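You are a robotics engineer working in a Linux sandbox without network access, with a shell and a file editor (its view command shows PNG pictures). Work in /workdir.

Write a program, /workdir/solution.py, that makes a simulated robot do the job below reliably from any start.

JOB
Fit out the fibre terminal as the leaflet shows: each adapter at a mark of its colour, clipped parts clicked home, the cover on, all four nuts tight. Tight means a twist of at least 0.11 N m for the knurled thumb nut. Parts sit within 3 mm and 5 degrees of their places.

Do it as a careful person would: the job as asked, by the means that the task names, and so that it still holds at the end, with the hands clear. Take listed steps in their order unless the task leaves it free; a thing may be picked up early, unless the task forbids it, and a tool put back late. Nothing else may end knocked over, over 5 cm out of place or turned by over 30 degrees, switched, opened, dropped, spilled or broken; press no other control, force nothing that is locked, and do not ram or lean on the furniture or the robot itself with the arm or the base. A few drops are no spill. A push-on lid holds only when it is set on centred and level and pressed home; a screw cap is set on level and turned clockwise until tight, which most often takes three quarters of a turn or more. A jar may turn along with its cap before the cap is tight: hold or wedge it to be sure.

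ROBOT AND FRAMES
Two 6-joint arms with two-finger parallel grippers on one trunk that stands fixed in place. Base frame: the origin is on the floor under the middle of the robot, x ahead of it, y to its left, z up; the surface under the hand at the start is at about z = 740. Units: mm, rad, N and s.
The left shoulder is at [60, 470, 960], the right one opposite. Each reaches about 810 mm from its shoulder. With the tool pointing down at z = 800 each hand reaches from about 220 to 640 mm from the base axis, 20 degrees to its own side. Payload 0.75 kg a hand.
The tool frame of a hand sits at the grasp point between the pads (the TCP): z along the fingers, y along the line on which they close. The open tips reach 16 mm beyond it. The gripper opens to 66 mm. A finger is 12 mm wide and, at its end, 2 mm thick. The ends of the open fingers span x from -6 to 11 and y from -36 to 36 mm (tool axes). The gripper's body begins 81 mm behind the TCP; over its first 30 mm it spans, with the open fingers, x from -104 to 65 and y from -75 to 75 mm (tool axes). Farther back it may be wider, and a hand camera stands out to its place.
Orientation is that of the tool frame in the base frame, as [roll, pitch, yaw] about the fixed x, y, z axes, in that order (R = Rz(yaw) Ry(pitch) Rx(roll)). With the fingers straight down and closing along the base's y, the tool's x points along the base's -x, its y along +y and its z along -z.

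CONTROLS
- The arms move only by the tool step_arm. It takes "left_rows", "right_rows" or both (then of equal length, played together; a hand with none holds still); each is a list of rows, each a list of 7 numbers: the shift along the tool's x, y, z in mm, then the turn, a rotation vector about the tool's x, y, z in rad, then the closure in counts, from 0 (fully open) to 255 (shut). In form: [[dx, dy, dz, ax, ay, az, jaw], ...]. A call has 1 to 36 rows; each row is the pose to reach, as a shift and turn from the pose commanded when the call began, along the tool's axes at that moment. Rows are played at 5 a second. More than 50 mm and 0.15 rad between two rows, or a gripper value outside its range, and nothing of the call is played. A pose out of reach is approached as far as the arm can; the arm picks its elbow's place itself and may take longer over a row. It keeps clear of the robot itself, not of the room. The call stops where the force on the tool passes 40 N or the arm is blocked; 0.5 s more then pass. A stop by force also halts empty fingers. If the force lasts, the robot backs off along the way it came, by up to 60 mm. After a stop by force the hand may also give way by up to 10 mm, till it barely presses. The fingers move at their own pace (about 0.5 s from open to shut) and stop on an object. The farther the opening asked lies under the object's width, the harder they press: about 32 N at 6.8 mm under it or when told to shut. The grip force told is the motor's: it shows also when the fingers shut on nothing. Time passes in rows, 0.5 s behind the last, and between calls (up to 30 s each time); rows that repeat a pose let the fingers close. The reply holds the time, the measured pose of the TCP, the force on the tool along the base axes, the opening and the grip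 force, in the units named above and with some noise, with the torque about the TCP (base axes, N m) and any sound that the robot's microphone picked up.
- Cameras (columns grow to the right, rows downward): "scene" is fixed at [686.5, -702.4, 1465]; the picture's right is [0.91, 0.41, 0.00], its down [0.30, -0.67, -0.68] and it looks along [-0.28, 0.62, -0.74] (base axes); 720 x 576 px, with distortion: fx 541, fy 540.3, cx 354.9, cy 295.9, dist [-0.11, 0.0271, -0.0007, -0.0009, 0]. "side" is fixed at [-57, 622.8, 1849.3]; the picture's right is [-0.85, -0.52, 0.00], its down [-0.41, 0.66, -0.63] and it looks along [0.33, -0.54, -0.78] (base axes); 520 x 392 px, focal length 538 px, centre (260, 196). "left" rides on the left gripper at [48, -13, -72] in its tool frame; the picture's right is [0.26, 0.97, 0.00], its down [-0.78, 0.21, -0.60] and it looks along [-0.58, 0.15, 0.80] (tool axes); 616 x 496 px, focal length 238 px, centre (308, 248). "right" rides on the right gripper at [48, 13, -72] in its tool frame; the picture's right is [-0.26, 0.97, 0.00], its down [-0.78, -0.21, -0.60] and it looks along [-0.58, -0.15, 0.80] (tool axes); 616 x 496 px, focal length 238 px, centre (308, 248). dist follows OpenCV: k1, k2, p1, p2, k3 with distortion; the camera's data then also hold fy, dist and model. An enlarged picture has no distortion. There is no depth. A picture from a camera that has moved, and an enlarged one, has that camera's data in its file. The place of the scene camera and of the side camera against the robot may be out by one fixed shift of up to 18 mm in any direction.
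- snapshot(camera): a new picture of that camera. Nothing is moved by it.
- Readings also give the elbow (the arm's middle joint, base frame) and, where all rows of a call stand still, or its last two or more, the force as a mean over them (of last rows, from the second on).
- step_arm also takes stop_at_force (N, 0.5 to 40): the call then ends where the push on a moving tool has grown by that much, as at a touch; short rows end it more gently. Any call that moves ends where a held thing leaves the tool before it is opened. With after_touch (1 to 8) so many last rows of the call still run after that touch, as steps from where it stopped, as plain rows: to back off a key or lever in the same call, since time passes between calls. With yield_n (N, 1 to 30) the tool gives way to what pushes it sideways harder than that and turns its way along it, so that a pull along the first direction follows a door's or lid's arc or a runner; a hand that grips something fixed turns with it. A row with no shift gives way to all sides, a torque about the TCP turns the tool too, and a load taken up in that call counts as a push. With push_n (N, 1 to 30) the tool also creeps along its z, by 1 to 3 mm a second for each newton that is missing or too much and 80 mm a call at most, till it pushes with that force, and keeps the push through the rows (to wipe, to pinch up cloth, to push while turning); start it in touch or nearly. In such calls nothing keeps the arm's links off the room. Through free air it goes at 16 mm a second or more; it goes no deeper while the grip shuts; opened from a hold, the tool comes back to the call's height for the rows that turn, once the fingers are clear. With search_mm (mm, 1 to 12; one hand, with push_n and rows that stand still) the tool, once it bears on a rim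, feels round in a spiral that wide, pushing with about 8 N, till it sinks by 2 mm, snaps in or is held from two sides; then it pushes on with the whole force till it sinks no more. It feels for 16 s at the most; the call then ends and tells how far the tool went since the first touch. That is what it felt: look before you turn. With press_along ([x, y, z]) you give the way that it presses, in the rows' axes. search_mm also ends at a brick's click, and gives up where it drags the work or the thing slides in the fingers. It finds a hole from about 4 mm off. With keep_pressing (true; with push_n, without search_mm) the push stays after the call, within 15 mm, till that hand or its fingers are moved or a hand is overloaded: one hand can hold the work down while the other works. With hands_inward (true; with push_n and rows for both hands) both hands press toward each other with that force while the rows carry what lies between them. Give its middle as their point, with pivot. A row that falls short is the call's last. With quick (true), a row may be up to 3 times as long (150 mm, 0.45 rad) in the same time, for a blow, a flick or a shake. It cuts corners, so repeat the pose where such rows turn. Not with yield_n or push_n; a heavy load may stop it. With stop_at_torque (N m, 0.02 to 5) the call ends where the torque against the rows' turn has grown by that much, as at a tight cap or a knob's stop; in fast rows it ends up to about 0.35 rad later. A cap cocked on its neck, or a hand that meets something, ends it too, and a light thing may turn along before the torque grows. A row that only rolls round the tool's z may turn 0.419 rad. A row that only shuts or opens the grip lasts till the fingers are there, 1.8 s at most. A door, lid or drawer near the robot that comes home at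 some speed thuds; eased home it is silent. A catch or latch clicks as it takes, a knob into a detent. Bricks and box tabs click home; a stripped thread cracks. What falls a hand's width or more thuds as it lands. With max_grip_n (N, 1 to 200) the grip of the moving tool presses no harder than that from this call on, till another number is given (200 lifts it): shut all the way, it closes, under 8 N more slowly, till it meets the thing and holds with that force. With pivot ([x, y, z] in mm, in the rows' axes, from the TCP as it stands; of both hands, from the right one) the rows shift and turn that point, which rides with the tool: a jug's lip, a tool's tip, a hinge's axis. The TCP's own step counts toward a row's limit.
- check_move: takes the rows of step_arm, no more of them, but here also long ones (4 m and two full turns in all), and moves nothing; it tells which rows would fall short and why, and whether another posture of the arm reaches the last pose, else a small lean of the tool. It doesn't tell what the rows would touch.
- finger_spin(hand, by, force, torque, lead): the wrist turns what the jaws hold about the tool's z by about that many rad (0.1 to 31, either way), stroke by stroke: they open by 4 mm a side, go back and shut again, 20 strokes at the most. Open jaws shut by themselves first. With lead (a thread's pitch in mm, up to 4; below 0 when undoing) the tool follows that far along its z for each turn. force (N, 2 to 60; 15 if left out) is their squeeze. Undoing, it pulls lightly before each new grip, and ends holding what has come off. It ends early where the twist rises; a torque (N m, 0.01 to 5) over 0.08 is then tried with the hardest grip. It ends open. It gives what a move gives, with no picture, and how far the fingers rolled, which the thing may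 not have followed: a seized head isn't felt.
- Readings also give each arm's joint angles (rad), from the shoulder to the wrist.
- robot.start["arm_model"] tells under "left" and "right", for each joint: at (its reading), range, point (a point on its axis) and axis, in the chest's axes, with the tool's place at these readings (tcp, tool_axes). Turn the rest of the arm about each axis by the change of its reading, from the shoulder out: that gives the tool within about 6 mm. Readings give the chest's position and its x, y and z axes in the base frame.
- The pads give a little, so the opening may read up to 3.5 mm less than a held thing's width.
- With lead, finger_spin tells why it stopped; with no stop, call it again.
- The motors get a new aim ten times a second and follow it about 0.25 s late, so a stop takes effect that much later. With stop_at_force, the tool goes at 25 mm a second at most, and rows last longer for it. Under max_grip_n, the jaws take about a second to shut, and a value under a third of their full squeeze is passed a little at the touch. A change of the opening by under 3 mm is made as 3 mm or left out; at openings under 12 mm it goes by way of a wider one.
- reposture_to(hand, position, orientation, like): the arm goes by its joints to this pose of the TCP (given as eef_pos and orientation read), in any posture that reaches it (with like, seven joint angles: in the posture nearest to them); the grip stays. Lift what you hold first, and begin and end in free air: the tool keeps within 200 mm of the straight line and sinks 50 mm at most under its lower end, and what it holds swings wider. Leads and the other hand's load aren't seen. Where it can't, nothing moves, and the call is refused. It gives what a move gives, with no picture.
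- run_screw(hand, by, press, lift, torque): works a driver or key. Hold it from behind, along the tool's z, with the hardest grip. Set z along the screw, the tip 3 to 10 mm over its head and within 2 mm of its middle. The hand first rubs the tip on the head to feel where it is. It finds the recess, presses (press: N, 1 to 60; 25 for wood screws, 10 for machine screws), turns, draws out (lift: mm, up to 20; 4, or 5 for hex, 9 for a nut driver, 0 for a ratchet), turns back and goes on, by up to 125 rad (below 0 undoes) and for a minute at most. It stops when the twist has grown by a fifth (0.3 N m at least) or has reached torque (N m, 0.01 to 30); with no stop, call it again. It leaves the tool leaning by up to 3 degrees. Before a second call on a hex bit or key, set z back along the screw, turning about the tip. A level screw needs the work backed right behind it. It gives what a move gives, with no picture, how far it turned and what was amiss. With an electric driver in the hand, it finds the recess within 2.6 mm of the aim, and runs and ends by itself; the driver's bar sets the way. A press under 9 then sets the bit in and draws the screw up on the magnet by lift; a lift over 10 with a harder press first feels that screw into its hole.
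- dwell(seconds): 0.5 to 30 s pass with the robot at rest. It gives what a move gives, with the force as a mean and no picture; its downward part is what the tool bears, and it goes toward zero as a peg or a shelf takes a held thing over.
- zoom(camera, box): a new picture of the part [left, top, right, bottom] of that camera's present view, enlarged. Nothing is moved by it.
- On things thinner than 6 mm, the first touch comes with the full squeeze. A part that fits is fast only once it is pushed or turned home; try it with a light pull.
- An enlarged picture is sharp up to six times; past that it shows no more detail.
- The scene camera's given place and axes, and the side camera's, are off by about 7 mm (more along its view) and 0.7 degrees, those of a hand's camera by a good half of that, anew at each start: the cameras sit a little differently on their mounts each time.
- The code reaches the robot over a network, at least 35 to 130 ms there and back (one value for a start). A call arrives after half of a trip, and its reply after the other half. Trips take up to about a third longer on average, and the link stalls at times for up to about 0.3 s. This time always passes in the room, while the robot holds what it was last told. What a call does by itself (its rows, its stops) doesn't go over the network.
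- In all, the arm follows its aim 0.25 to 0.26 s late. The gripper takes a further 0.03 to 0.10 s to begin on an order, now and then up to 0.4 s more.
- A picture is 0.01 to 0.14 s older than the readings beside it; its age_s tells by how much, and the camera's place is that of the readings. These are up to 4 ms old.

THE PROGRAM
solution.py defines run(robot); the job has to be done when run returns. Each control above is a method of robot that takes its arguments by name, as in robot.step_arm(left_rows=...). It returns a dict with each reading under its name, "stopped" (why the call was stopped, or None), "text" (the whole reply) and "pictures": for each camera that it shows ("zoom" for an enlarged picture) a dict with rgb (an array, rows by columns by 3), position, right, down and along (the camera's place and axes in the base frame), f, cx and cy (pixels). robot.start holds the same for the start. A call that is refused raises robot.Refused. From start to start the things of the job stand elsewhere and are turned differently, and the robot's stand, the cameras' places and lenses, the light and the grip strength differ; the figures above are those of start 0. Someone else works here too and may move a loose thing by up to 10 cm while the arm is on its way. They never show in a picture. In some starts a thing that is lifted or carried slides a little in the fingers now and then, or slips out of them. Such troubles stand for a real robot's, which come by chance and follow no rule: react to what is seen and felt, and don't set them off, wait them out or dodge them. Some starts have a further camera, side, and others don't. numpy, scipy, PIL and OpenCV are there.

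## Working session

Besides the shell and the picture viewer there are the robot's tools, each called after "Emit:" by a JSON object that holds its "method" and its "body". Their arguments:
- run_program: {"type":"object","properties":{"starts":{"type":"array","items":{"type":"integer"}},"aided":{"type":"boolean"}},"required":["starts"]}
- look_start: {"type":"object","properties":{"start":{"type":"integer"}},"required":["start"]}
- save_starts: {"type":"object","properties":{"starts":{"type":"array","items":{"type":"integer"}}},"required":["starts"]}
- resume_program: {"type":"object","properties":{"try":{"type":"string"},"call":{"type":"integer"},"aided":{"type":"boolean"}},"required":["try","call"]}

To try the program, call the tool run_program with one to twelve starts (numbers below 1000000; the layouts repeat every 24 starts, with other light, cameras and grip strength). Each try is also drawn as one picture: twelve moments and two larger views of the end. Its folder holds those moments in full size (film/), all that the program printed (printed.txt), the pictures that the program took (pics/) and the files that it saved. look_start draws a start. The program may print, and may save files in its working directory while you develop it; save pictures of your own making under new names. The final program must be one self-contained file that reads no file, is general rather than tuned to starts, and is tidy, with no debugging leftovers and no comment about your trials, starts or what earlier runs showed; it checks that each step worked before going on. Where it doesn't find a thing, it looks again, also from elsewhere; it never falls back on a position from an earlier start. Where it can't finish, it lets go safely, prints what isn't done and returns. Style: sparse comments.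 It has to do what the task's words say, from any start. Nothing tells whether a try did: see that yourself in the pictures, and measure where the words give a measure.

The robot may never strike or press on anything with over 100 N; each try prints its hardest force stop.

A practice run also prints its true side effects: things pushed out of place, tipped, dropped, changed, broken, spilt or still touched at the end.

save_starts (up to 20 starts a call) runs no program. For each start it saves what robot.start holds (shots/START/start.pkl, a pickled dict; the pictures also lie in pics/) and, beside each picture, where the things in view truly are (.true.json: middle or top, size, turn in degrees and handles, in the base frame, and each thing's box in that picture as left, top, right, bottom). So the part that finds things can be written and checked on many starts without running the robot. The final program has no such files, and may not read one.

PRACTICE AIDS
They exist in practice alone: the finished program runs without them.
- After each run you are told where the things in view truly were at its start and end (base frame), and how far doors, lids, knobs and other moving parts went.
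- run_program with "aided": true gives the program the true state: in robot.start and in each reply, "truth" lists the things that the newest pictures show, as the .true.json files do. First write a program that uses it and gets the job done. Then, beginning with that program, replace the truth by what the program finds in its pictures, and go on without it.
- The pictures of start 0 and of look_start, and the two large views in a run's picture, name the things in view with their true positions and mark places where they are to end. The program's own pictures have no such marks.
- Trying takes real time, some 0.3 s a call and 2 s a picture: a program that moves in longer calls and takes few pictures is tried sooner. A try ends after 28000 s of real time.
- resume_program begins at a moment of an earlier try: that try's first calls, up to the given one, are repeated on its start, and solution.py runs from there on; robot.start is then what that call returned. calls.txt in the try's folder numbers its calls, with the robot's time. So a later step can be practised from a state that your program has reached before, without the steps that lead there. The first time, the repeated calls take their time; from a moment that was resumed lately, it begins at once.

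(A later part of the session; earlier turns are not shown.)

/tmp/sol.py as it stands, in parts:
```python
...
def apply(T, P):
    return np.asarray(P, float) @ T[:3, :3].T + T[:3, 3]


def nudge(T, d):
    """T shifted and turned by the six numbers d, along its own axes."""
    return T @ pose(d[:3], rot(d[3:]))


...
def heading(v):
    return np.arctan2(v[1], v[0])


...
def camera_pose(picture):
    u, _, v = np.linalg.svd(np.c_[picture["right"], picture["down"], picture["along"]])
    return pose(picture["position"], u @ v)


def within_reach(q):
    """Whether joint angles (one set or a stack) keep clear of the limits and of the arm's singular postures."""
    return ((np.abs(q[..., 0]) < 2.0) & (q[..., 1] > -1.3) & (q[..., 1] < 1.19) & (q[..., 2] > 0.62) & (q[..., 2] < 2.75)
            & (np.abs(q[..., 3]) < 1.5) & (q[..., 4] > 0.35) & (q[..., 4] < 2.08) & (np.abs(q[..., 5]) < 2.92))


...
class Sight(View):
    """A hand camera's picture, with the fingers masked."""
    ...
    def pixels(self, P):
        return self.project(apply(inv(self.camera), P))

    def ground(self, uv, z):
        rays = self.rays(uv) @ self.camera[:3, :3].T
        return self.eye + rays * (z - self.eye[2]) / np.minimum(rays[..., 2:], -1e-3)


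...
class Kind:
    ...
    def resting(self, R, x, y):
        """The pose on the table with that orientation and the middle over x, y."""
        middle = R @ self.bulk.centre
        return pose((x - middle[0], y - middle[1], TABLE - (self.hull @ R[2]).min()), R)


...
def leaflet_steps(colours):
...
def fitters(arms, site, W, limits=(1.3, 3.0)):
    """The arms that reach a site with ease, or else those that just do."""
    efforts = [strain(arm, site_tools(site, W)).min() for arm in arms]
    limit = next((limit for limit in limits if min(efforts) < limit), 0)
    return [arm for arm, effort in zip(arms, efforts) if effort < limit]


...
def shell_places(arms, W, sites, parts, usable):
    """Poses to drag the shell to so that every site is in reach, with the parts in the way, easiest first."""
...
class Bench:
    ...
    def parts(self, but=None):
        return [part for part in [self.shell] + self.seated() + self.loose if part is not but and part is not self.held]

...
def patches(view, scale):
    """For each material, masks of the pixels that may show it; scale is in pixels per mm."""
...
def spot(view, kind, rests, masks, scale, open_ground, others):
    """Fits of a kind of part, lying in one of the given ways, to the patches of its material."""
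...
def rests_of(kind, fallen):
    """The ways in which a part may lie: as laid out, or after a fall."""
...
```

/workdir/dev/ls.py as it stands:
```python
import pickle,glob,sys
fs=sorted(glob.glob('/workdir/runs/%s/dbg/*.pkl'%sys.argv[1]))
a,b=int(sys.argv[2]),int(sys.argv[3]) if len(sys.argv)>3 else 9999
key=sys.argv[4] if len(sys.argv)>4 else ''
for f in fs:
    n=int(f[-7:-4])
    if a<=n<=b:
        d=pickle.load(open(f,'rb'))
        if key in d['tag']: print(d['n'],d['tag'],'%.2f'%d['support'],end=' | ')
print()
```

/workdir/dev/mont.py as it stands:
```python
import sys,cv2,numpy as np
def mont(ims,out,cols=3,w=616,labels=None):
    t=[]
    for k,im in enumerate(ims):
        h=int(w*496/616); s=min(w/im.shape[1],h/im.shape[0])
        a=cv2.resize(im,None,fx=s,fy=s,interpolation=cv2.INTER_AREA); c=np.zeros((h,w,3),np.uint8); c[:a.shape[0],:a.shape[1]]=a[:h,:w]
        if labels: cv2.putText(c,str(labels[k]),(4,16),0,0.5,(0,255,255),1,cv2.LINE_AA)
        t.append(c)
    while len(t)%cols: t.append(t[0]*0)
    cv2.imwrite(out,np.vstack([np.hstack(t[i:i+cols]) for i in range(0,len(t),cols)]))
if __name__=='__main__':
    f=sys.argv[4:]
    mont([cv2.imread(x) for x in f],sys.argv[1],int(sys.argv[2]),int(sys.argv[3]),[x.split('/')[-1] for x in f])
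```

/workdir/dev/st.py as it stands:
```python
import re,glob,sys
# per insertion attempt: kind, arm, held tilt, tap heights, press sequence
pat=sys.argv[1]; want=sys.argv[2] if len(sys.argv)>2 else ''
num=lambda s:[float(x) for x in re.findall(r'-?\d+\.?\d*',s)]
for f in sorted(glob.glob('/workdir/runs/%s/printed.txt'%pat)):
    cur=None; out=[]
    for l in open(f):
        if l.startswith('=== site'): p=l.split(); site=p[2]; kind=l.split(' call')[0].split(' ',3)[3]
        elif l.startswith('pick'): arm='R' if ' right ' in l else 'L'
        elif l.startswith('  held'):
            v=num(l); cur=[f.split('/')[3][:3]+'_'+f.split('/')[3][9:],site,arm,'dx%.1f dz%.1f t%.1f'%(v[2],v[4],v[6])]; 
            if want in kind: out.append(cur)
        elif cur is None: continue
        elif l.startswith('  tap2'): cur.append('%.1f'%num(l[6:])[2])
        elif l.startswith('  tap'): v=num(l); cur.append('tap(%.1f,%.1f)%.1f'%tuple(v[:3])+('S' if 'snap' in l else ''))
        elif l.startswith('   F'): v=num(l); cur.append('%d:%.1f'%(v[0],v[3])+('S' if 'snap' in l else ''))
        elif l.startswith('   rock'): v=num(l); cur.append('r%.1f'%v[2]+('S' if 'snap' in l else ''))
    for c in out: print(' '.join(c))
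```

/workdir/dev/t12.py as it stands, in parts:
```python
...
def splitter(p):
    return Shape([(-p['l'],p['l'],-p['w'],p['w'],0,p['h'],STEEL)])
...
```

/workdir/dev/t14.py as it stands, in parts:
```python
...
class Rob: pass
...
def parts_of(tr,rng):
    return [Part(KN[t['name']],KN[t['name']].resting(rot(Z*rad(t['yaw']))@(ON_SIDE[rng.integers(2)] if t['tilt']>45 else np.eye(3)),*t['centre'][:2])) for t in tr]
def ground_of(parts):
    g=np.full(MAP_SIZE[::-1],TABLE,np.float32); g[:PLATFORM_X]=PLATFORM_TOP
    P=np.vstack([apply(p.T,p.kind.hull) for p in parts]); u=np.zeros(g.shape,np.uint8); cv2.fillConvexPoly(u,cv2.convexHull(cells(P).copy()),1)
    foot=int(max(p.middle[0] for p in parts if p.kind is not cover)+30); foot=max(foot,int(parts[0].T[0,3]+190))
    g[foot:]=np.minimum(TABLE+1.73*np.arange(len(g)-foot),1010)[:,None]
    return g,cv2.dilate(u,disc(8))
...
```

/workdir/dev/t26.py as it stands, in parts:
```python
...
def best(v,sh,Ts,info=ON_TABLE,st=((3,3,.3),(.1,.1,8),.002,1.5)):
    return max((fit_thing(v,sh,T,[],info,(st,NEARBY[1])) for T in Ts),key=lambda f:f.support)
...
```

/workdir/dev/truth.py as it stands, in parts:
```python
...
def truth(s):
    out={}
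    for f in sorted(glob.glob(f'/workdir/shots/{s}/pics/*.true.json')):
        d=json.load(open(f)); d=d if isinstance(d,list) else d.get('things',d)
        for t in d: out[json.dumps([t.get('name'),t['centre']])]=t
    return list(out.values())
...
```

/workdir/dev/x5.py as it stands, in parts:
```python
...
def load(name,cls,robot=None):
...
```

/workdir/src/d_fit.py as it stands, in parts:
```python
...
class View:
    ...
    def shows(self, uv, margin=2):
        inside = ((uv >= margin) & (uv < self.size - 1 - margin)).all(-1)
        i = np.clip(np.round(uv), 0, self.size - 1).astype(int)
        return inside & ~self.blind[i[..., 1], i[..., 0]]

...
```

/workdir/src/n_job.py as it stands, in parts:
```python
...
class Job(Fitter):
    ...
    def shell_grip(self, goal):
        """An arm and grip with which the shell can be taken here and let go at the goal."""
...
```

View /tmp/m.png

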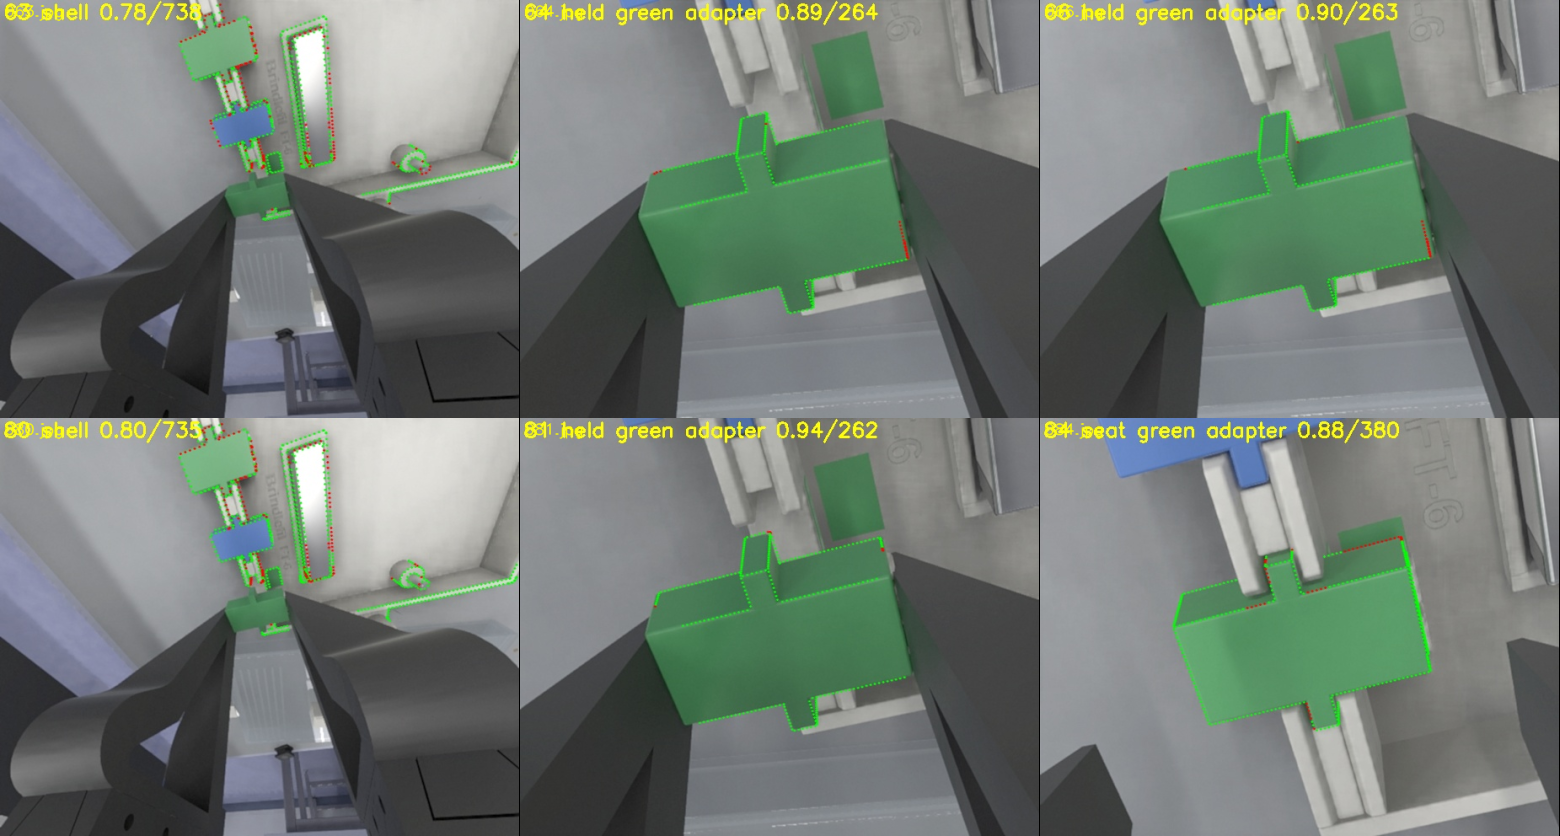

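```bash
cd /workdir; for k in spool splitter grommet clamp deck holder cover nut; do echo "-- $k"; python3 dev/st.py '03[0-2]*' $k | cut -c1-140; done
```

```text
-- spool
030_1 0 R dx-0.1 dz0.1 t0.2 tap(0.3,1.3)11.9 11.2 4:4.3 4:0.9 4:0.8 8:0.6 12:-0.6S
030_1 1 R dx-0.9 dz0.1 t0.6 tap(0.7,1.4)12.7 12.4
030_1 1 R dx-0.1 dz-0.1 t0.3 tap(0.4,-0.8)7.2 4:0.8 4:0.6 8:0.4 12:0.2 16:-0.7S
030_3 0 R dx-0.1 dz-0.1 t0.7 tap(-0.1,0.1)10.4 4:4.2 4:0.8 4:0.7 8:0.6 12:-0.4S
030_3 1 R dx0.4 dz0.4 t-0.1 tap(-1.3,-1.2)11.9 8.6 4:3.6 4:1.0 4:1.0 8:0.8 12:-0.1S
030_4 0 R dx0.6 dz0.5 t-0.2 tap(0.6,-0.5)11.7 4:5.8 4:1.7 4:1.6 8:1.5 12:0.3S
030_4 1 R dx-0.2 dz-0.1 t0.1 tap(0.9,0.3)9.3 4:2.3 4:1.6 8:1.5 12:0.5S
032_10 0 R dx-0.2 dz-0.1 t0.1 tap(-1.0,-0.1)11.4 4:5.8 4:2.4 4:1.5 4:1.3 8:0.8 12:-0.4S
032_10 1 R dx-0.3 dz0.0 t-0.2 tap(-0.1,-0.5)11.4 4:5.8 4:1.9 4:1.2 8:0.7 12:-0.2S
032_12 0 R dx0.1 dz0.3 t-0.5 tap(-0.8,-1.4)11.3 4:4.2 4:1.8 4:1.4 8:0.3 8:-0.6S
032_12 1 R dx-0.0 dz0.7 t-0.5 tap(0.8,-0.1)8.4 4:3.0 4:1.3 4:1.2 8:1.1 12:-0.2S
032_2 0 R dx-0.2 dz-0.2 t0.0 tap(0.8,0.3)9.1 4:3.1 4:1.3 4:1.2 8:1.0 12:0.9 r-0.5S 16:-0.8
032_2 1 R dx-0.1 dz0.2 t0.1 tap(0.7,-1.1)11.8 7.5 4:1.5 4:1.2 8:1.0 12:0.0S
032_3 0 R dx0.3 dz-0.2 t-0.3 tap(-0.1,-0.5)10.3 4:3.8 4:1.3 4:1.2 8:1.2 12:1.1 r-0.3S 16:-0.4
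032_3 1 R dx-0.6 dz0.2 t0.4 tap(-0.4,-1.0)9.2 4:3.9 4:1.2 4:1.1 8:1.0 12:0.9 r-0.4S 16:-0.5
-- splitter
030_3 2 R dx0.5 dz0.2 t-0.3 tap(1.1,1.1)4.6 4.1 4:3.8 r1.1 8:0.9 12:0.1S
030_4 2 R dx1.3 dz0.2 t0.5 tap(-1.1,1.3)5.7 1.9 4:1.6 8:0.7S
032_10 2 R dx-0.6 dz0.0 t0.5 tap(0.5,1.2)4.4 4.4
032_10 2 R dx-0.1 dz0.0 t0.2 tap(0.9,1.7)4.9 4.8
032_10 2 R dx0.0 dz0.0 t-0.1 tap(-0.6,0.1)1.7 4:1.2 8:0.2S
032_12 2 R dx-2.1 dz-0.0 t-0.2 tap(1.4,0.8)5.3 2.1 4:1.0 4:0.9 8:0.9 12:0.3 16:-1.1 16:-1.6 20:-2.6 20:-2.6 24:-2.8
032_2 2 R dx1.8 dz-0.1 t-1.7 tap(0.0,0.5)6.2 6.1 4:3.0 4:1.4 4:1.4 8:1.4 12:0.5 12:0.1 16:-1.1 16:-1.1 20:-1.6 24:-2.4 24:-2.4
032_2 2 R dx-1.7 dz-0.1 t1.1 tap(0.2,0.5)2.2 4:-2.5 4:-4.1 4:-5.0 8:-5.4 12:-7.6S
032_3 2 R dx-1.2 dz-0.0 t0.4 tap(0.7,0.3)4.1 4:3.4 r3.2 8:3.2 12:2.4S
-- grommet
030_3 9 R dx0.5 dz-0.6 t-0.4 tap(0.5,-0.6)12.7 8.3 4:2.9 4:1.0 4:1.0 8:-0.1S
030_3 10 R dx0.7 dz-0.4 t-0.5 tap(0.1,-0.1)10.9 4:5.7 4:1.3 4:1.1 8:0.9 12:0.1S
030_4 9 R dx0.2 dz-0.3 t-0.2 tap(0.1,-2.3)15.3 15.3
030_4 9 R dx0.1 dz-0.1 t-0.2 tap(-0.4,-1.9)15.5 15.5
030_4 9 R dx0.1 dz-0.1 t0.1 tap(0.8,-0.5)12.9 6.5 4:1.1 4:0.7 8:-0.0S
030_4 10 R dx0.3 dz-0.0 t-0.4 tap(0.5,-1.5)15.5 15.5
030_4 10 R dx0.0 dz0.0 t-0.2 tap(0.5,0.1)13.3 7.4 4:1.4 4:1.3 8:0.1S
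032_10 9 R dx0.1 dz-0.5 t-0.5 tap(-1.2,-0.3)14.7 14.4
032_10 9 R dx0.2 dz-0.3 t-0.1 tap(-0.2,0.2)10.2 4:3.3 4:0.6 4:0.4 8:0.3 12:-0.8S
032_10 10 R dx-0.1 dz-0.3 t0.4 tap(-0.7,-0.1)13.4 13.0 4:7.8 4:2.3 4:0.8 4:0.8 8:0.6 12:-0.5S
032_2 9 R dx0.4 dz-0.2 t-0.5 tap(0.1,-2.2)15.2 15.1
032_2 9 R dx0.1 dz-0.1 t-0.2 tap(0.5,-1.8)15.0 14.9
032_2 9 R dx0.1 dz-0.2 t-0.1 tap(0.7,-1.4)14.6 14.6
032_2 9 R dx0.1 dz-0.1 t-0.0 tap(0.1,-2.7)14.4 14.3
032_2 9 R dx0.0 dz-0.1 t0.5 tap(-1.0,-1.8)14.4 14.4
032_2 9 R dx-0.0 dz-0.0 t0.2 tap(0.7,-0.0)10.9 4:5.1 4:0.2 4:-0.9 4:-1.1 8:-1.2 12:-1.2 16:-1.3 20:-1.4 24:-1.4
032_2 9 L dx1.1 dz-0.3 t0.1 tap(1.4,-0.4)13.0 12.6
032_2 9 L dx-0.1 dz-0.2 t0.0 tap(1.0,0.9)15.0 14.9
032_2 9 L dx-0.0 dz-0.1 t-0.1 tap(2.0,-0.1)13.2 12.9
032_2 9 L dx-0.0 dz-0.0 t0.0 tap(-0.1,-0.6)12.6 8.0 4:2.4 4:0.3 4:0.2 8:0.0 12:-1.0S
032_2 10 R dx-0.2 dz-0.0 t-0.4 tap(-0.0,-0.6)13.3 12.7 4:5.3 4:0.9 4:0.7 8:-0.3S
032_3 9 R dx0.2 dz-0.5 t-0.4 tap(-0.3,0.0)12.8 8.7 4:2.1 4:1.0 4:1.0 8:0.7 12:-0.3S
032_3 10 R dx0.4 dz-0.2 t-0.3 tap(0.0,-0.1)10.8 4:6.0 4:2.5 4:0.8 4:0.6 8:0.4 12:-0.5S
-- clamp
030_3 11 R dx1.7 dz-1.1 t-0.8 tap(-0.7,-0.8)11.1 4:6.5 4:1.6 4:-0.7 4:-1.1 8:-1.2
030_4 11 R dx0.5 dz-0.5 t-0.9 tap(0.7,-2.4)14.6 14.6
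030_4 11 R dx0.3 dz-0.4 t-1.3 tap(0.9,-0.1)8.9 4:1.1 4:-0.7 4:-0.7 8:-0.7
031_3 11 R dx0.7 dz-1.1 t-0.9 tap(-0.9,-0.4)9.2 4:3.7 4:-0.9 4:-1.4 8:-1.4
031_5 11 R dx0.7 dz-1.2 t-1.3 tap(0.1,-0.7)13.5 9.8 4:5.3 4:-0.1 4:-1.3 4:-1.3 8:-1.5
032_10 11 R dx-0.4 dz0.2 t-1.4 tap(0.1,-0.5)8.7 4:1.0 4:-0.4 4:-0.5 8:-0.4
032_2 11 L dx0.5 dz0.3 t-1.5 tap(3.4,1.4)14.1 14.1
032_2 11 L dx0.9 dz-0.5 t-1.6 tap(0.4,-0.1)8.4 4:-0.1 4:-0.8 8:-1.2
032_3 11 R dx0.8 dz-1.3 t-0.5 tap(-1.4,-3.1)14.3 14.2
032_3 11 R dx0.2 dz-0.6 t-0.8 tap(-0.7,-0.5)9.9 4:4.6 4:-0.5 4:-1.1 8:-1.2
-- deck
032_10 14 R dx0.1 dz0.1 t-0.1 tap(-0.0,0.4)10.6 5.4 4:0.7 4:0.7 8:0.6
032_3 14 R dx0.1 dz0.1 t-1.1 tap(0.8,0.3)5.2 4:0.9 4:0.7 8:0.6
-- holder
032_10 15 R dx0.8 dz0.8 t-0.6 tap(-0.2,0.2)1.8 4:1.5 8:0.7S
032_3 15 R dx0.4 dz0.1 t-0.3 tap(-0.3,-0.6)2.0 4:1.8 8:1.6 12:0.7S
-- cover
031_3 17 R dx0.4 dz-0.2 t0.3 tap(0.6,0.1)6.8 4:1.4 4:0.8 8:0.8
031_5 17 R dx0.2 dz0.3 t-0.7 tap(-0.8,0.5)8.7 4:1.8 4:-0.3 4:-0.4 8:-0.4
-- nut
030_3 12 R dx0.0 dz0.2 t-0.1 tap(0.1,0.2)4.1
030_4 12 L dx0.2 dz0.6 t-0.3 tap(-0.2,-0.3)4.4
031_3 12 R dx-0.0 dz0.9 t-0.3 tap(-1.1,0.1)3.9
031_3 13 R dx-0.4 dz0.0 t0.7 tap(-1.2,-0.4)5.0
031_3 18 R dx-0.5 dz0.1 t0.3 tap(-1.1,-0.8)6.4 5.0
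031_3 19 R dx-0.1 dz-0.1 t0.5 tap(1.7,1.6)7.9 7.7
031_3 19 R dx-0.1 dz0.1 t0.2 tap(-0.1,-0.3)5.5
031_5 12 R dx-1.0 dz0.6 t0.3 tap(-1.5,-2.2)6.1 6.1
031_5 12 R dx-0.2 dz0.3 t0.2 tap(-2.6,-0.8)6.4 6.4
031_5 12 R dx0.0 dz0.0 t0.1 tap(-2.2,-0.6)4.3
031_5 13 R dx0.2 dz0.4 t-0.1 tap(-3.1,-1.8)7.2 7.1
031_5 13 R dx0.0 dz0.2 t0.1 tap(0.7,0.4)5.1 5.1
031_5 13 R dx-0.1 dz0.1 t0.4 tap(-0.5,0.2)4.8
031_5 19 R dx0.2 dz0.9 t-0.3 tap(-0.2,-2.0)6.8 6.8
031_5 19 R dx-0.0 dz0.3 t-0.0 tap(1.0,-2.7)7.2 7.2
031_5 19 R dx-0.0 dz0.0 t0.1 tap(0.6,-1.4)6.9 6.8
031_5 19 R dx-0.0 dz0.0 t0.1 tap(0.6,-2.0)7.2 7.1
031_5 19 R dx-0.0 dz0.1 t0.0 tap(0.2,-1.0)7.2 7.2
031_5 19 R dx-0.0 dz0.0 t0.0 tap(0.2,0.9)5.0
032_10 12 R dx-0.2 dz0.6 t-0.3 tap(1.0,-0.4)4.2
032_10 13 R dx-0.1 dz0.8 t0.3 tap(-1.5,-0.3)4.0
032_2 12 R dx-0.2 dz0.7 t-0.5 tap(0.6,-0.2)5.0
032_2 13 R dx-0.6 dz0.7 t0.2 tap(0.1,0.3)4.5
032_3 12 R dx-0.1 dz0.5 t0.0 tap(-0.7,-0.3)4.2
032_3 13 R dx-0.7 dz-0.1 t0.5 tap(-1.1,0.2)4.8
```

```bash
cd /workdir; cat dev/truth.py; ls shots; ls dev; grep -l "shell_places" dev/*.py; grep -v '^$' runs/032_start1/printed.txt | cut -c1-200 | tail -42 | head -30
```

```text
import json,glob,numpy as np
def truth(s):
    out={}
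    for f in sorted(glob.glob(f'/workdir/shots/{s}/pics/*.true.json')):
        d=json.load(open(f)); d=d if isinstance(d,list) else d.get('things',d)
        for t in d: out[json.dumps([t.get('name'),t['centre']])]=t
    return list(out.values())
if __name__=='__main__':
    for t in truth(1): print(t)
0
1
10
11
12
13
14
15
16
17
18
19
2
3
4
5
6
7
8
9
__pycache__
ba.py
ba_shell.py
ba_shell2.py
build.py
cad_shell.py
cal10.pkl
cal10b.pkl
calib0.py
dbg
jid.py
jid2.py
kin0.py
lib.py
ls.py
maps.py
mont.py
plat.py
shell_ba.pkl
shell_ba2.pkl
show.sh
st.py
sub.py
t1.py
t10.py
t11.py
t12.py
t13.py
t14.py
t15.py
t16.py
t17.py
t18.py
t19.py
t2.py
t20.py
t21.py
t22.py
t23.py
t24.py
t25.py
t26.py
t27.py
t28.py
t3.py
t30.py
t31.py
t32.py
t33.py
t4.py
t5.py
t6.py
t7.py
t8.py
t9.py
tr.sh
truth.py
x10.py
x2.py
x3.py
x4.py
x5.py
x6.py
x7.py
x8.py
x9.py
x_base.py
dev/t15.py
found grommet 0.96 [ 278.54 -229.    745.45] [-0.  1.  0.]
found spool 0.96 [401.69 152.75 748.42] [-0.  0.  1.]
found cover 0.96 [ 532.9  -396.88  756.7 ] [0. 0. 1.]
found blue adapter 0.95 [265.19  37.13 745.  ] [ 0. -0.  1.]
found clamp 0.95 [312.1  100.04 743.83] [0. 0. 1.]
found green adapter 0.94 [ 368.52 -319.99  745.  ] [ 0. -0.  1.]
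found deck 0.93 [566.11  46.9  745.23] [-0.  0.  1.]
found grommet 0.91 [ 319.88 -393.03  745.45] [-0.  1.  0.]
found green adapter 0.90 [277.32 -13.63 745.  ] [-0. -0.  1.]
found blue adapter 0.89 [ 345.02 -195.92  745.  ] [-0. -0.  1.]
found spool 0.86 [337.44  -3.89 748.43] [ 0. -0.  1.]
found holder 0.83 [474.07 106.12 747.35] [-0. -0.  1.]
found splitter 0.65 [449.21 -60.54 747.05] [-0. -0.  1.]
shell goal [ 452.06 -206.39] 107.80 ['splitter']
Trying again: the splitter is not where it should be
  at call 125
found splitter 0.86 [ 477.47 -109.02  746.  ] [ 0.  1. -0.]
Trying again: there is no place for the shell within reach
  at call 129
Trying again: there is no place for the shell within reach
  at call 129
Trying again: there is no place for the shell within reach
  at call 132
Trying again: there is no place for the shell within reach
  at call 132
Trying again: there is no place for the shell within reach
  at call 132
Trying again: there is no place for the shell within reach
  at call 136
Trying again: there is no place for the shell within reach
```

```bash
cd /workdir; cat dev/t15.py | head -60; grep -v '^$' runs/032_start1/printed.txt | grep '^W\|^found\|^leaflet' | cut -c1-100 | head -9; python3 dev/truth.py | head -3 | cut -c1-400
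```

```text
from t14 import *
col={'blue':(255,120,0),'green':(0,200,0),'spool':(0,220,255),'clamp':(0,0,255),'deck':(90,90,90),'grommet':(160,60,160),'nut':(0,0,0),'splitter':(200,200,0),'shell':(255,255,255),'cover':(255,220,200)}
ims=[]
for s in range(20):
    arms=arms_of(s); parts=parts_of(truth(s),np.random.default_rng(s)); parts.sort(key=lambda p:p.kind is not shell_kind); g,u=ground_of(parts); t0=time.time()
    sites=leaflet_steps([blue_adapter]*6); W=parts[0].T
    V,bl=shell_places(arms,W,sites,parts[1:],u)[0]
    print(s,'%.1fs'%(time.time()-t0),'yaw %d'%np.degrees(heading(W[:,0])),(V[:2,3]-W[:2,3]),'%d'%np.degrees(wrap(heading(V[:,0])-heading(W[:,0]))),[p.kind.name for p in bl],' '.join(''.join(a.name[0] for a in fitters(arms,x,V)) or '-' for x in sites))
    im=np.full((250,400,3),150,np.uint8); k=0.38; px=lambda p:(int(200-p[1]*k-15),int(250-(p[0]-130)*k))
    for sg in(1,-1): cv2.circle(im,px((60,470*sg)),int(580*k),(120,120,120),1)
    for p in parts: cv2.fillPoly(im,[cv2.convexHull(np.array([px(q) for q in apply(p.T,p.kind.hull)]))],col[p.kind.name.split()[0]])
    cv2.polylines(im,[np.array([px(q) for q in apply(V,[[-100,-68,0],[100,-68,0],[100,68,0],[-100,68,0]])])],True,(0,0,200))
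    for x in sites: cv2.circle(im,px((V@x.at)[:3,3]),2,(0,0,200),-1)
    cv2.putText(im,str(s),(4,16),0,0.5,(0,0,0),1); im[:1]=0; im[:,:1]=0; ims.append(im)
cv2.imwrite('/tmp/m.png',np.vstack([np.hstack(ims[i:i+4]) for i in range(0,20,4)]))
W [ 452.06 -156.39  739.37] 92.80 misses [1.1, 0.6, 1.0, 1.6, 1.1, 2.2, 1.7, 1.1, 2.5, 3.1, 3.2, 2.2
leaflet [ 700.04 -231.78] -3.29 0.54
found holder 1.00 [521.37 177.6  747.35] [-0.  0.  1.]
found nut 0.99 [ 640.33 -160.79  746.88] [-0. -0.  1.]
found nut 0.99 [ 569.67 -118.76  746.88] [ 0. -0.  1.]
found nut 0.99 [656.32 -71.47 746.88] [-0. -0.  1.]
found nut 0.99 [ 580.7  -191.43  746.88] [-0.  0.  1.]
found blue adapter 0.98 [ 275.83 -290.48  745.  ] [-0. -0.  1.]
found green adapter 0.98 [ 281.36 -150.3   745.  ] [ 0. -0.  1.]
{'name': 'terminal shell', 'centre': [454.0, -150.0, 764.0], 'size': [237.0, 136.0, 48.0], 'yaw': 94.0, 'tilt': 0, 'foot_top_z': [740.0, 788.0], 'box': [170, 187, 277, 275]}
{'name': 'cable clamp', 'centre': [309.0, 105.0, 744.0], 'size': [68.0, 14.0, 8.0], 'yaw': 60.0, 'tilt': 0, 'foot_top_z': [740.0, 748.0], 'box': [348, 258, 364, 288]}
{'name': 'splice deck', 'centre': [564.0, 55.0, 745.0], 'size': [100.0, 54.0, 11.0], 'yaw': 160.0, 'tilt': 0, 'foot_top_z': [740.0, 751.0], 'box': [204, 302, 266, 345]}
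```

```bash
cd /workdir; cat dev/t14.py | head -50; grep -v '^$' runs/032_start1/printed.txt | grep -A12 'cal 0' | tail -3 | cut -c1-250
```

```text
from lib import *
from truth import truth
import time
class Rob: pass
def arms_of(s):
    r=Rob(); r.start=pickle.load(open(f'/workdir/shots/{s}/start.pkl','rb')); return [Arm(r,'right'),Arm(r,'left')]
KN={'terminal shell':shell_kind,'cable clamp':clamp,'splice deck':deck,'clear terminal cover':cover,'blue adapter':blue_adapter,'green adapter':green_adapter,'cable grommet':grommet,'fibre spool':spool,'splitter module':splitter,'knurled thumb nut':nut}
def parts_of(tr,rng):
    return [Part(KN[t['name']],KN[t['name']].resting(rot(Z*rad(t['yaw']))@(ON_SIDE[rng.integers(2)] if t['tilt']>45 else np.eye(3)),*t['centre'][:2])) for t in tr]
def ground_of(parts):
    g=np.full(MAP_SIZE[::-1],TABLE,np.float32); g[:PLATFORM_X]=PLATFORM_TOP
    P=np.vstack([apply(p.T,p.kind.hull) for p in parts]); u=np.zeros(g.shape,np.uint8); cv2.fillConvexPoly(u,cv2.convexHull(cells(P).copy()),1)
    foot=int(max(p.middle[0] for p in parts if p.kind is not cover)+30); foot=max(foot,int(parts[0].T[0,3]+190))
    g[foot:]=np.minimum(TABLE+1.73*np.arange(len(g)-foot),1010)[:,None]
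    return g,cv2.dilate(u,disc(8))
if __name__=='__main__':
  for s in map(int,sys.argv[1:]):
    arms=arms_of(s); parts=parts_of(truth(s),np.random.default_rng(s)); parts.sort(key=lambda p:p.kind is not shell_kind); g,u=ground_of(parts); out=[]; t0=time.time()
    for p in parts[1:]:
        pl=Planner(arms,lambda T:Relief(g,u,[o for o in parts if o is not p]+([] if T is None else [Part(p.kind,T)])),p.kind)
        for d in range(5):
            r=pl.route(p.T,arms[:1],d)
            if r is not None: break
        if r!=[]: out.append(p.kind.name[:6]+':'+('NONE' if r is None else '+'.join('%s%d(%.1f)'%(m.arm.name[0],np.degrees(m.grip.tilt),m.cost) for m in r)))
    print(s,'%.0fs'%(time.time()-t0),' '.join(out),flush=True)
found blue adapter 0.98 [ 275.83 -290.48  745.  ] [-0. -0.  1.]
found green adapter 0.98 [ 281.36 -150.3   745.  ] [ 0. -0.  1.]
found grommet 0.96 [ 278.54 -229.    745.45] [-0.  1.  0.]
```

```bash
cd /workdir/dev; cat > t34.py <<'E'
from t14 import *
def job_of(s,rng):
    r=Rob(); r.start=pickle.load(open(f'/workdir/shots/{s}/start.pkl','rb'))
    b=Job(r); parts=parts_of(truth(s),rng); parts.sort(key=lambda p:p.kind is not shell_kind)
    b.ground,b.usable=ground_of(parts); b.shell,b.loose=parts[0],parts[1:]; b.sites=leaflet_steps([blue_adapter]*6)
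    return b
if __name__=='__main__':
    b=job_of(1,np.random.default_rng(0))
    sp=[p for p in b.loose if p.kind is splitter][0]
    sp.T=splitter.resting(rot(Z*0.1)@ON_SIDE[0],477.5,-109)
    print(apply(inv(b.W),sp.middle))
    sites=b.sites
    for goal,bl in shell_places(b.arms,b.W,sites,b.loose,b.usable)[:12]:
        print(goal[:2,3],np.degrees(heading(goal[:,0])).round(),[p.kind.name for p in bl],all(fitters(b.arms,x,goal,(1.1,)) for x in sites),b.shell_grip(goal) is not None)
E
python3 t34.py; python3 -c "
import json
from truth import truth
for t in truth(1): print(t['name'],t['centre'],t['yaw'])" | grep -i 'split\|shell'; python3 ls.py 032_start1 0 9; python3 mont.py /tmp/m.png 2 616 ../runs/032_start1/dbg/001.jpg $(ls ../runs/032_start1/film/* | tail -1)
```

```text
[ 39.26 -26.3    6.  ]
[ 454. -190.] 116.0 ['splitter'] True True
[ 464. -190.] 124.0 ['splitter'] True True
[ 444. -190.] 102.0 ['splitter'] True True
[ 444. -180.] 109.0 ['splitter'] True True
[ 444. -200.] 79.0 ['splitter'] True True
[ 444. -170.] 116.0 ['splitter'] True True
[ 454. -190.] 109.0 ['splitter'] True True
[ 444. -160.] 124.0 ['splitter'] True True
[ 454. -170.] 124.0 ['splitter'] True True
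[ 454. -180.] 116.0 ['splitter'] True True
[ 464. -180.] 124.0 ['splitter'] True True
[ 434. -140.] 132.0 ['splitter'] True True
terminal shell [454.0, -150.0, 764.0] 94.0
splitter module [323.0, 228.0, 746.0] -12.0
1 sight splitter 0.26 | 2 sight nut 0.93 | 3 sight splitter 0.87 | 4 sight nut 0.88 | 5 sight nut 0.96 | 6 sight splitter 0.90 | 
```

View /tmp/m.png

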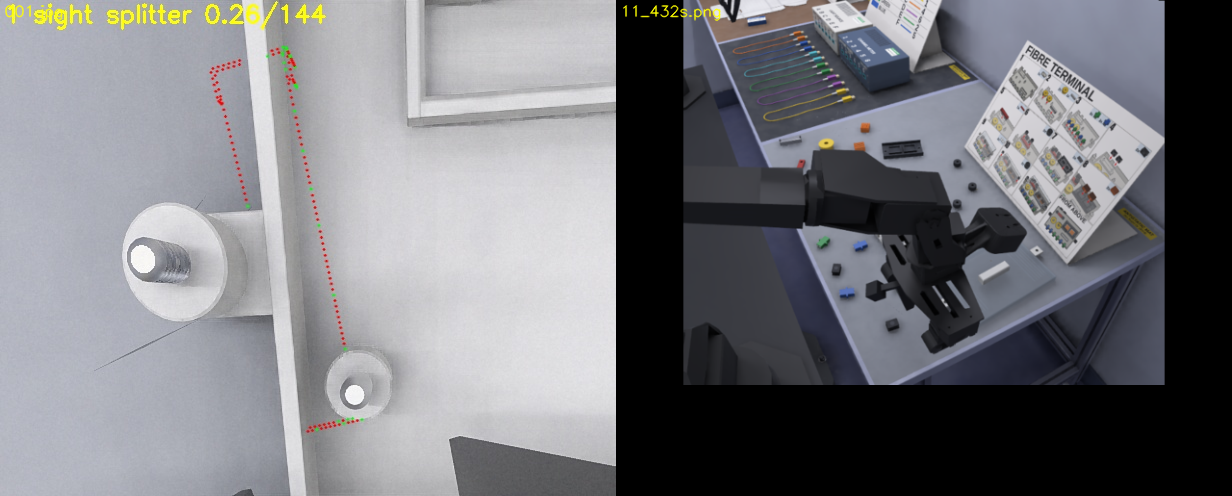

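```bash
cd /workdir; ls runs/032_start1/pics | grep png | tr '\n' ' ' | cut -c1-900; echo; grep -v '^$' runs/032_start1/printed.txt | grep -A3 '^W ' | cut -c1-400 | sed -n 2,3p; cat dev/t13.py | head -40
```

```text
000_left.png 000_right.png 000_scene.png 000_side.png 006_right.png 009_right.png 011_right.png 014_right.png 020_right.png 023_right.png 026_right.png 028_right.png 034_right.png 041_left.png 044_left.png 046_left.png 049_left.png 052_left.png 056_left.png 059_left.png 061_left.png 066_right.png 069_zoom.png 071_zoom.png 074_zoom.png 076_zoom.png 079_zoom.png 081_zoom.png 084_zoom.png 086_zoom.png 089_zoom.png 093_zoom.png 095_zoom.png 097_zoom.png 101_zoom.png 103_zoom.png 105_zoom.png 108_zoom.png 110_zoom.png 112_zoom.png 117_zoom.png 119_zoom.png 121_zoom.png 125_zoom.png 127_zoom.png 129_zoom.png 131_zoom.png 134_zoom.png 136_zoom.png 138_zoom.png 140_zoom.png 142_zoom.png 146_zoom.png 148_zoom.png 150_zoom.png 155_zoom.png 160_zoom.png 163_zoom.png 164_zoom.png 167_zoom.png 168_zoom.png 169_zoom.png 

[(array([-0.38,  0.37, -0.31, -1.38,  2.29,  2.08]), array([ 0.35, -0.07,  4.33,  0.03, -0.36, -0.13])), (array([-1.23,  0.09, -0.03,  0.95, -2.17, -1.12]), array([-2.78,  0.99,  1.62, -0.14,  0.03, -0.14]))]
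marks [ 0.57  0.57 -0.42 -0.4   0.57 -0.38] [13 16 15 15 14 11]
from t11 import *
def deck(p):
    l,w,t=p['l'],p['w'],p['t']; c,a,b,A,B=p['c'],p['a'],p['b'],p['A'],p['B']
    fr=both([(c-A,c+A,b,B,0,p['f'],SLATE)],1)+[(c-A,c-a,-B,B,0,p['f'],SLATE),(c+a,c+A,-B,B,0,p['f'],SLATE)]
    return Shape([(-l,l,-w,w,0,t,SLATE)]+both([(-l,l,p['w0'],w,0,p['h'],SLATE)],1)+both(fr),[(s*p['x'],0,p['r'],t,t+.05,STEEL) for s in(-1,1)])
def cover(p):
    l,w=p['l'],p['w']
    return Shape([(-l,l,-w,w,p['h']-.05,p['h'],GLASS),(-p['hl'],p['hl'],-p['hw'],p['hw'],p['h'],p['hh'],WHITE),(-p['hl']+p['bv'],p['hl']-p['bv'],-p['hw']+p['bv'],p['hw']-p['bv'],p['hh']+p['bv']-.05,p['hh']+p['bv'],WHITE)]+both([(p['t0'],p['t1'],-p['tw'],p['tw'],p['z0'],p['z1'],WHITE)]),[(s*p['x'],0,p['r'],p['z1'],p['z1']+.05,HOLE) for s in(-1,1)])
p,fr=go(deck,dict(l=50,w=27,t=3.7,w0=24,h=10.6,c=18,a=13.3,b=11.3,A=15.5,B=14,f=8.4,x=43,r=3),range(41,45),flat(483,61,740,rad(96)),reaches=(1,0.8,0.6,0.5,0.5,0.5))
# ortho picture of the frames' top plane
v=fr[0]['views'][0]; g=np.stack(np.meshgrid(np.arange(-40,40,.05),np.arange(-20,20,.05)),-1); P=np.dstack([g,np.full(g.shape[:2],p['f'])])
o=cv2.remap(v.rgb,v.project(apply(fr[0]['T'],P)).astype(np.float32),None,cv2.INTER_CUBIC); o=np.clip((o-35.)*4,0,255).astype(np.uint8)
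for k in range(0,1600,100): o[:12,k]=(0,0,255); o[395:405,k]=(0,0,255)
for k in range(0,800,20): o[k,430:450]=(0,0,255) if k%100 else (0,255,0)
ims.clear()
go(cover,dict(l=99.5,w=67.7,h=19,hl=32,hw=8,hh=32.5,bv=1.5,t0=99.5,t1=120,tw=9,z0=13,z1=18.5,x=111,r=3.1),range(11,22),flat(486,-431,740,rad(173)),reaches=(2,1.5,1.2,1,0.8,0.6,0.5),fixed=('x','t1'))
mont(ims[:4]+ims[7:],'/tmp/m.png',4,400); cv2.imwrite('/tmp/m.png',np.vstack([o,cv2.imread('/tmp/m.png')]))
```

```bash
cd /workdir/dev; cat > t35.py <<'E'
from lib import *
from truth import truth
import re
def views(run,upto=9999):
    d='/workdir/runs/%s/'%run; s=int(run.split('start')[1])
    class R: pass
    r=R(); r.start=pickle.load(open(f'/workdir/shots/{s}/start.pkl','rb')); arms=[Arm(r,'right'),Arm(r,'left')]
    L=[l for l in open(d+'printed.txt') if l.startswith('[(array')][-1]
    v=np.array([float(x) for x in re.findall(r'-?\d+\.\d*',L)]).reshape(2,2,6)
    for a,x in zip(arms,v): a.offset=rad(x[0]); a.mount=nudge(a.told_mount,x[1]/[1,1,1,57,57,57])
    for f in sorted(glob.glob(d+'pics/*_zoom.png'),key=lambda f:int(f.split('/')[-1].split('_')[0])):
        n=int(f.split('/')[-1].split('_')[0])
        if n>upto: break
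        p=json.load(open(f[:-3]+'json')); p['rgb']=cv2.imread(f)[:,:,::-1]
        C=camera_pose(p); best=None
        for a in arms:
            q=a.chain.ik(C@inv(a.told_mount)); k=norm(q/rad(0.1)-np.round(q/rad(0.1)))
            if within_reach(q) or best is None: 
                e=abs(C[1,3]-a.chain.shoulder[1])
                if best is None or e<best[0]: best=(e,a)
        arm=[a for a in arms if a.name==p.get('camera',p.get('of'))] or [best[1]]
        arm[0].opening=66; yield n,Sight(arm[0],p),p
if __name__=='__main__':
    ims=[]
    for n,v,p in views('032_start1',121):
        uv=v.pixels(np.array([323,228,746.]))
        if v.shows(uv):
            scale=v.f/norm(v.eye-[323,228,746]); m=patches(v,scale)
            fits=spot(v,splitter,rests_of(splitter,False),m[STEEL],scale,lambda P:np.ones(len(P),bool),[])
            print(n,uv,[(round(f.support,2),f.world[:2,3].round()) for f in fits])
            ims+=[v.rgb[:,:,::-1],np.dstack([m[STEEL][0]*255,m[STEEL][1]*255,m[STEEL][1]*0])]
    print({k:x for k,x in p.items() if k!='rgb'})
    cv2.imwrite('/tmp/m.png',np.vstack([np.hstack(ims[k:k+2]) for k in range(0,len(ims),2)]))
E
python3 t35.py
```

```text
97 [435.26 308.45] [(np.float64(0.81), array([329., 230.])), (0.61, array([328., 223.])), (0.42, array([335., 352.])), (np.float64(0.27), array([427., 342.]))]
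{'position': [433.9, 87.0, 1065.4], 'right': [-0.4852, 0.7972, -0.3592], 'down': [0.5075, 0.5913, 0.6267], 'along': [0.712, 0.1218, -0.6915], 'f': 538.9, 'cx': 295.5, 'cy': 561.7, 'age_s': 0.04}
```

View /tmp/m.png

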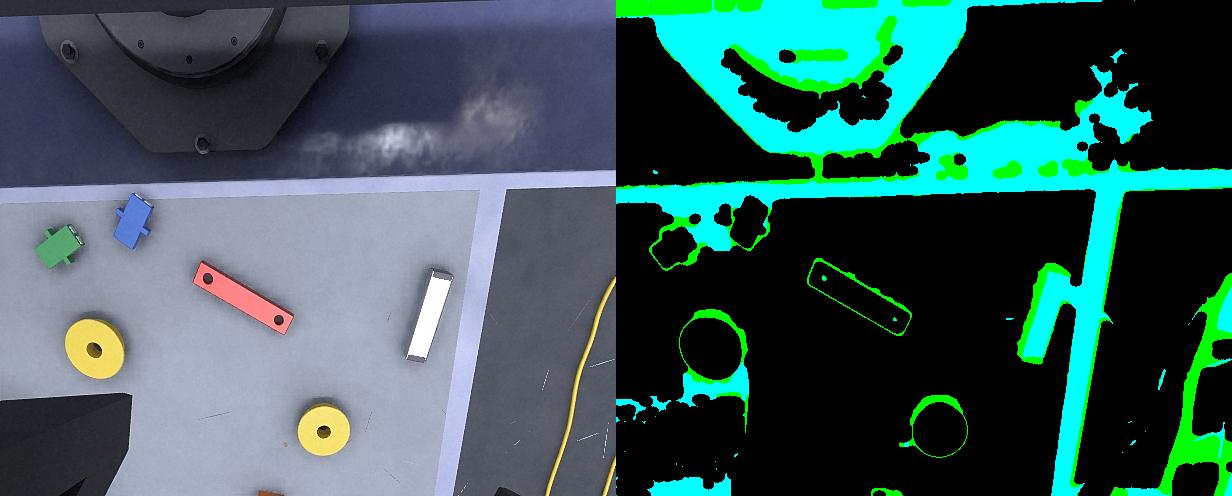

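```bash
cd /workdir/dev; cat > t36.py <<'E'
from t35 import *
for n,v,p in views('032_start1',150):
    c=v.ground(v.size/2,740); scale=v.f/norm(v.eye-c)
    uv=v.pixels(np.array([323,228,746.]))
    out=''
    if v.shows(uv):
        for k in (0.95,1,1.05):
            m=patches(v,scale*k)
            fits=spot(v,splitter,rests_of(splitter,False),m[STEEL],scale*k,lambda P:np.ones(len(P),bool),[])
            out+=str([(round(float(f.support),2),f.world[:2,3].round().tolist()) for f in fits])
    print(n,c[:2].round(),v.eye.round(),uv.round(),out)
E
python3 t36.py; grep -h "^found splitter" ../runs/03[0-2]*/printed.txt | cut -c1-60
```

```text
69 [ 284. -459.] [ 248. -430. 1138.] [ 2641. -1223.] 
71 [ 451. -457.] [ 416. -432. 1138.] [ 5242. -4952.] 
74 [ 623. -458.] [ 506. -433. 1123.] [ 230169. -353061.] 
76 [ 621. -256.] [ 502. -282. 1119.] [2038. -844.] 
79 [ 456. -256.] [ 411. -254. 1136.] [1282.  -16.] 
81 [ 284. -256.] [ 238. -255. 1137.] [1009.  343.] 
84 [283. -57.] [ 241.  -42. 1135.] [796. 184.] 
86 [458. -60.] [ 362.  -91. 1126.] [ 764. -582.] 
89 [622. -57.] [ 454. -129. 1097.] [  970. -2970.] 
93 [625. 144.] [ 441.  218. 1087.] [  769. -1930.] 
95 [456. 144.] [ 345.  191. 1123.] [486. -88.] 
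97 [285. 144.] [ 237.  137. 1137.] [435. 308.] [(0.81, [329.0, 230.0]), (0.84, [329.0, 230.0]), (0.61, [328.0, 224.0]), (0.54, [327.0, 223.0])][(0.42, [335.0, 352.0]), (0.61, [328.0, 223.0]), (0.39, [225.0, 197.0]), (0.27, [427.0, 342.0])][(0.82, [329.0, 230.0]), (0.61, [328.0, 223.0]), (0.43, [335.0, 352.0])]
101 [ 232. -396.] [ 193. -394. 1097.] [1214.  440.] 
103 [ 400. -396.] [ 361. -384. 1096.] [2288. -659.] 
105 [ 571. -397.] [ 462. -394. 1081.] [ 8280. -6402.] 
108 [ 570. -196.] [ 464. -230. 1087.] [1731. -613.] 
110 [ 402. -196.] [ 360. -196. 1096.] [1170.  110.] 
112 [ 231. -196.] [ 190. -194. 1095.] [925. 437.] 
117 [235.   3.] [ 209.  -15. 1095.] [507. 530.] 
119 [402.   6.] [ 327.   37. 1088.] [711. 367.] 
121 [572.   6.] [ 434.   75. 1066.] [1374.  -35.] 
125 [ 366. -557.] [ 329. -545. 1096.] [2943. -741.] 
127 [ 535. -557.] [ 496. -556. 1098.] [2539. -344.] 
129 [ 660. -556.] [ 548. -546. 1082.] [ 8516. -3154.] 
131 [ 660. -356.] [ 547. -366. 1085.] [ 4240. -2031.] 
134 [ 535. -356.] [ 495. -356. 1096.] [2006. -371.] 
136 [ 366. -356.] [ 327. -355. 1097.] [1402.  206.] 
138 [ 366. -156.] [ 328. -155. 1097.] [1043.  190.] 
140 [ 542. -158.] [ 440. -186. 1084.] [ 1678. -1282.] 
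142 [ 664. -157.] [ 498. -212. 1056.] [ 12009. -18577.] 
146 [662.  45.] [ 512.  102. 1061.] [ 2576. -1110.] 
148 [536.  45.] [ 487.  163. 1076.] [1065.  -33.] 
150 [366.  44.] [ 335.  103. 1093.] [668. 269.] 
found splitter 0.64 [ 632.7  -510.69  747.05] [-0.  0.  1.]
found splitter 0.64 [217.29 133.66 746.  ] [-0.  1.  0.]
found splitter 0.72 [327.21 222.25 746.  ] [-0.  1. -0.]
found splitter 0.81 [327.08 -11.51 746.  ] [ 0.  1. -0.]
found splitter 0.89 [484.76 282.02 746.  ] [-0.  1. -0.]
found splitter 0.81 [327.05 -11.62 746.  ] [-0.  1.  0.]
found splitter 0.81 [360.08  45.67 746.  ] [-0.  1.  0.]
found splitter 0.65 [449.21 -60.54 747.05] [-0. -0.  1.]
found splitter 0.86 [ 477.47 -109.02  746.  ] [ 0.  1. -0.]
found splitter 0.91 [392.17 134.96 746.  ] [0. 1. 0.]
found splitter 0.91 [478.67  -3.45 746.  ] [-0.  1. -0.]
found splitter 0.86 [627.81 168.68 746.  ] [ 0.  1. -0.]
found splitter 0.90 [279.89  74.36 746.  ] [-0.  1. -0.]
found splitter 0.82 [326.86 -11.16 746.  ] [ 0.  1. -0.]
```

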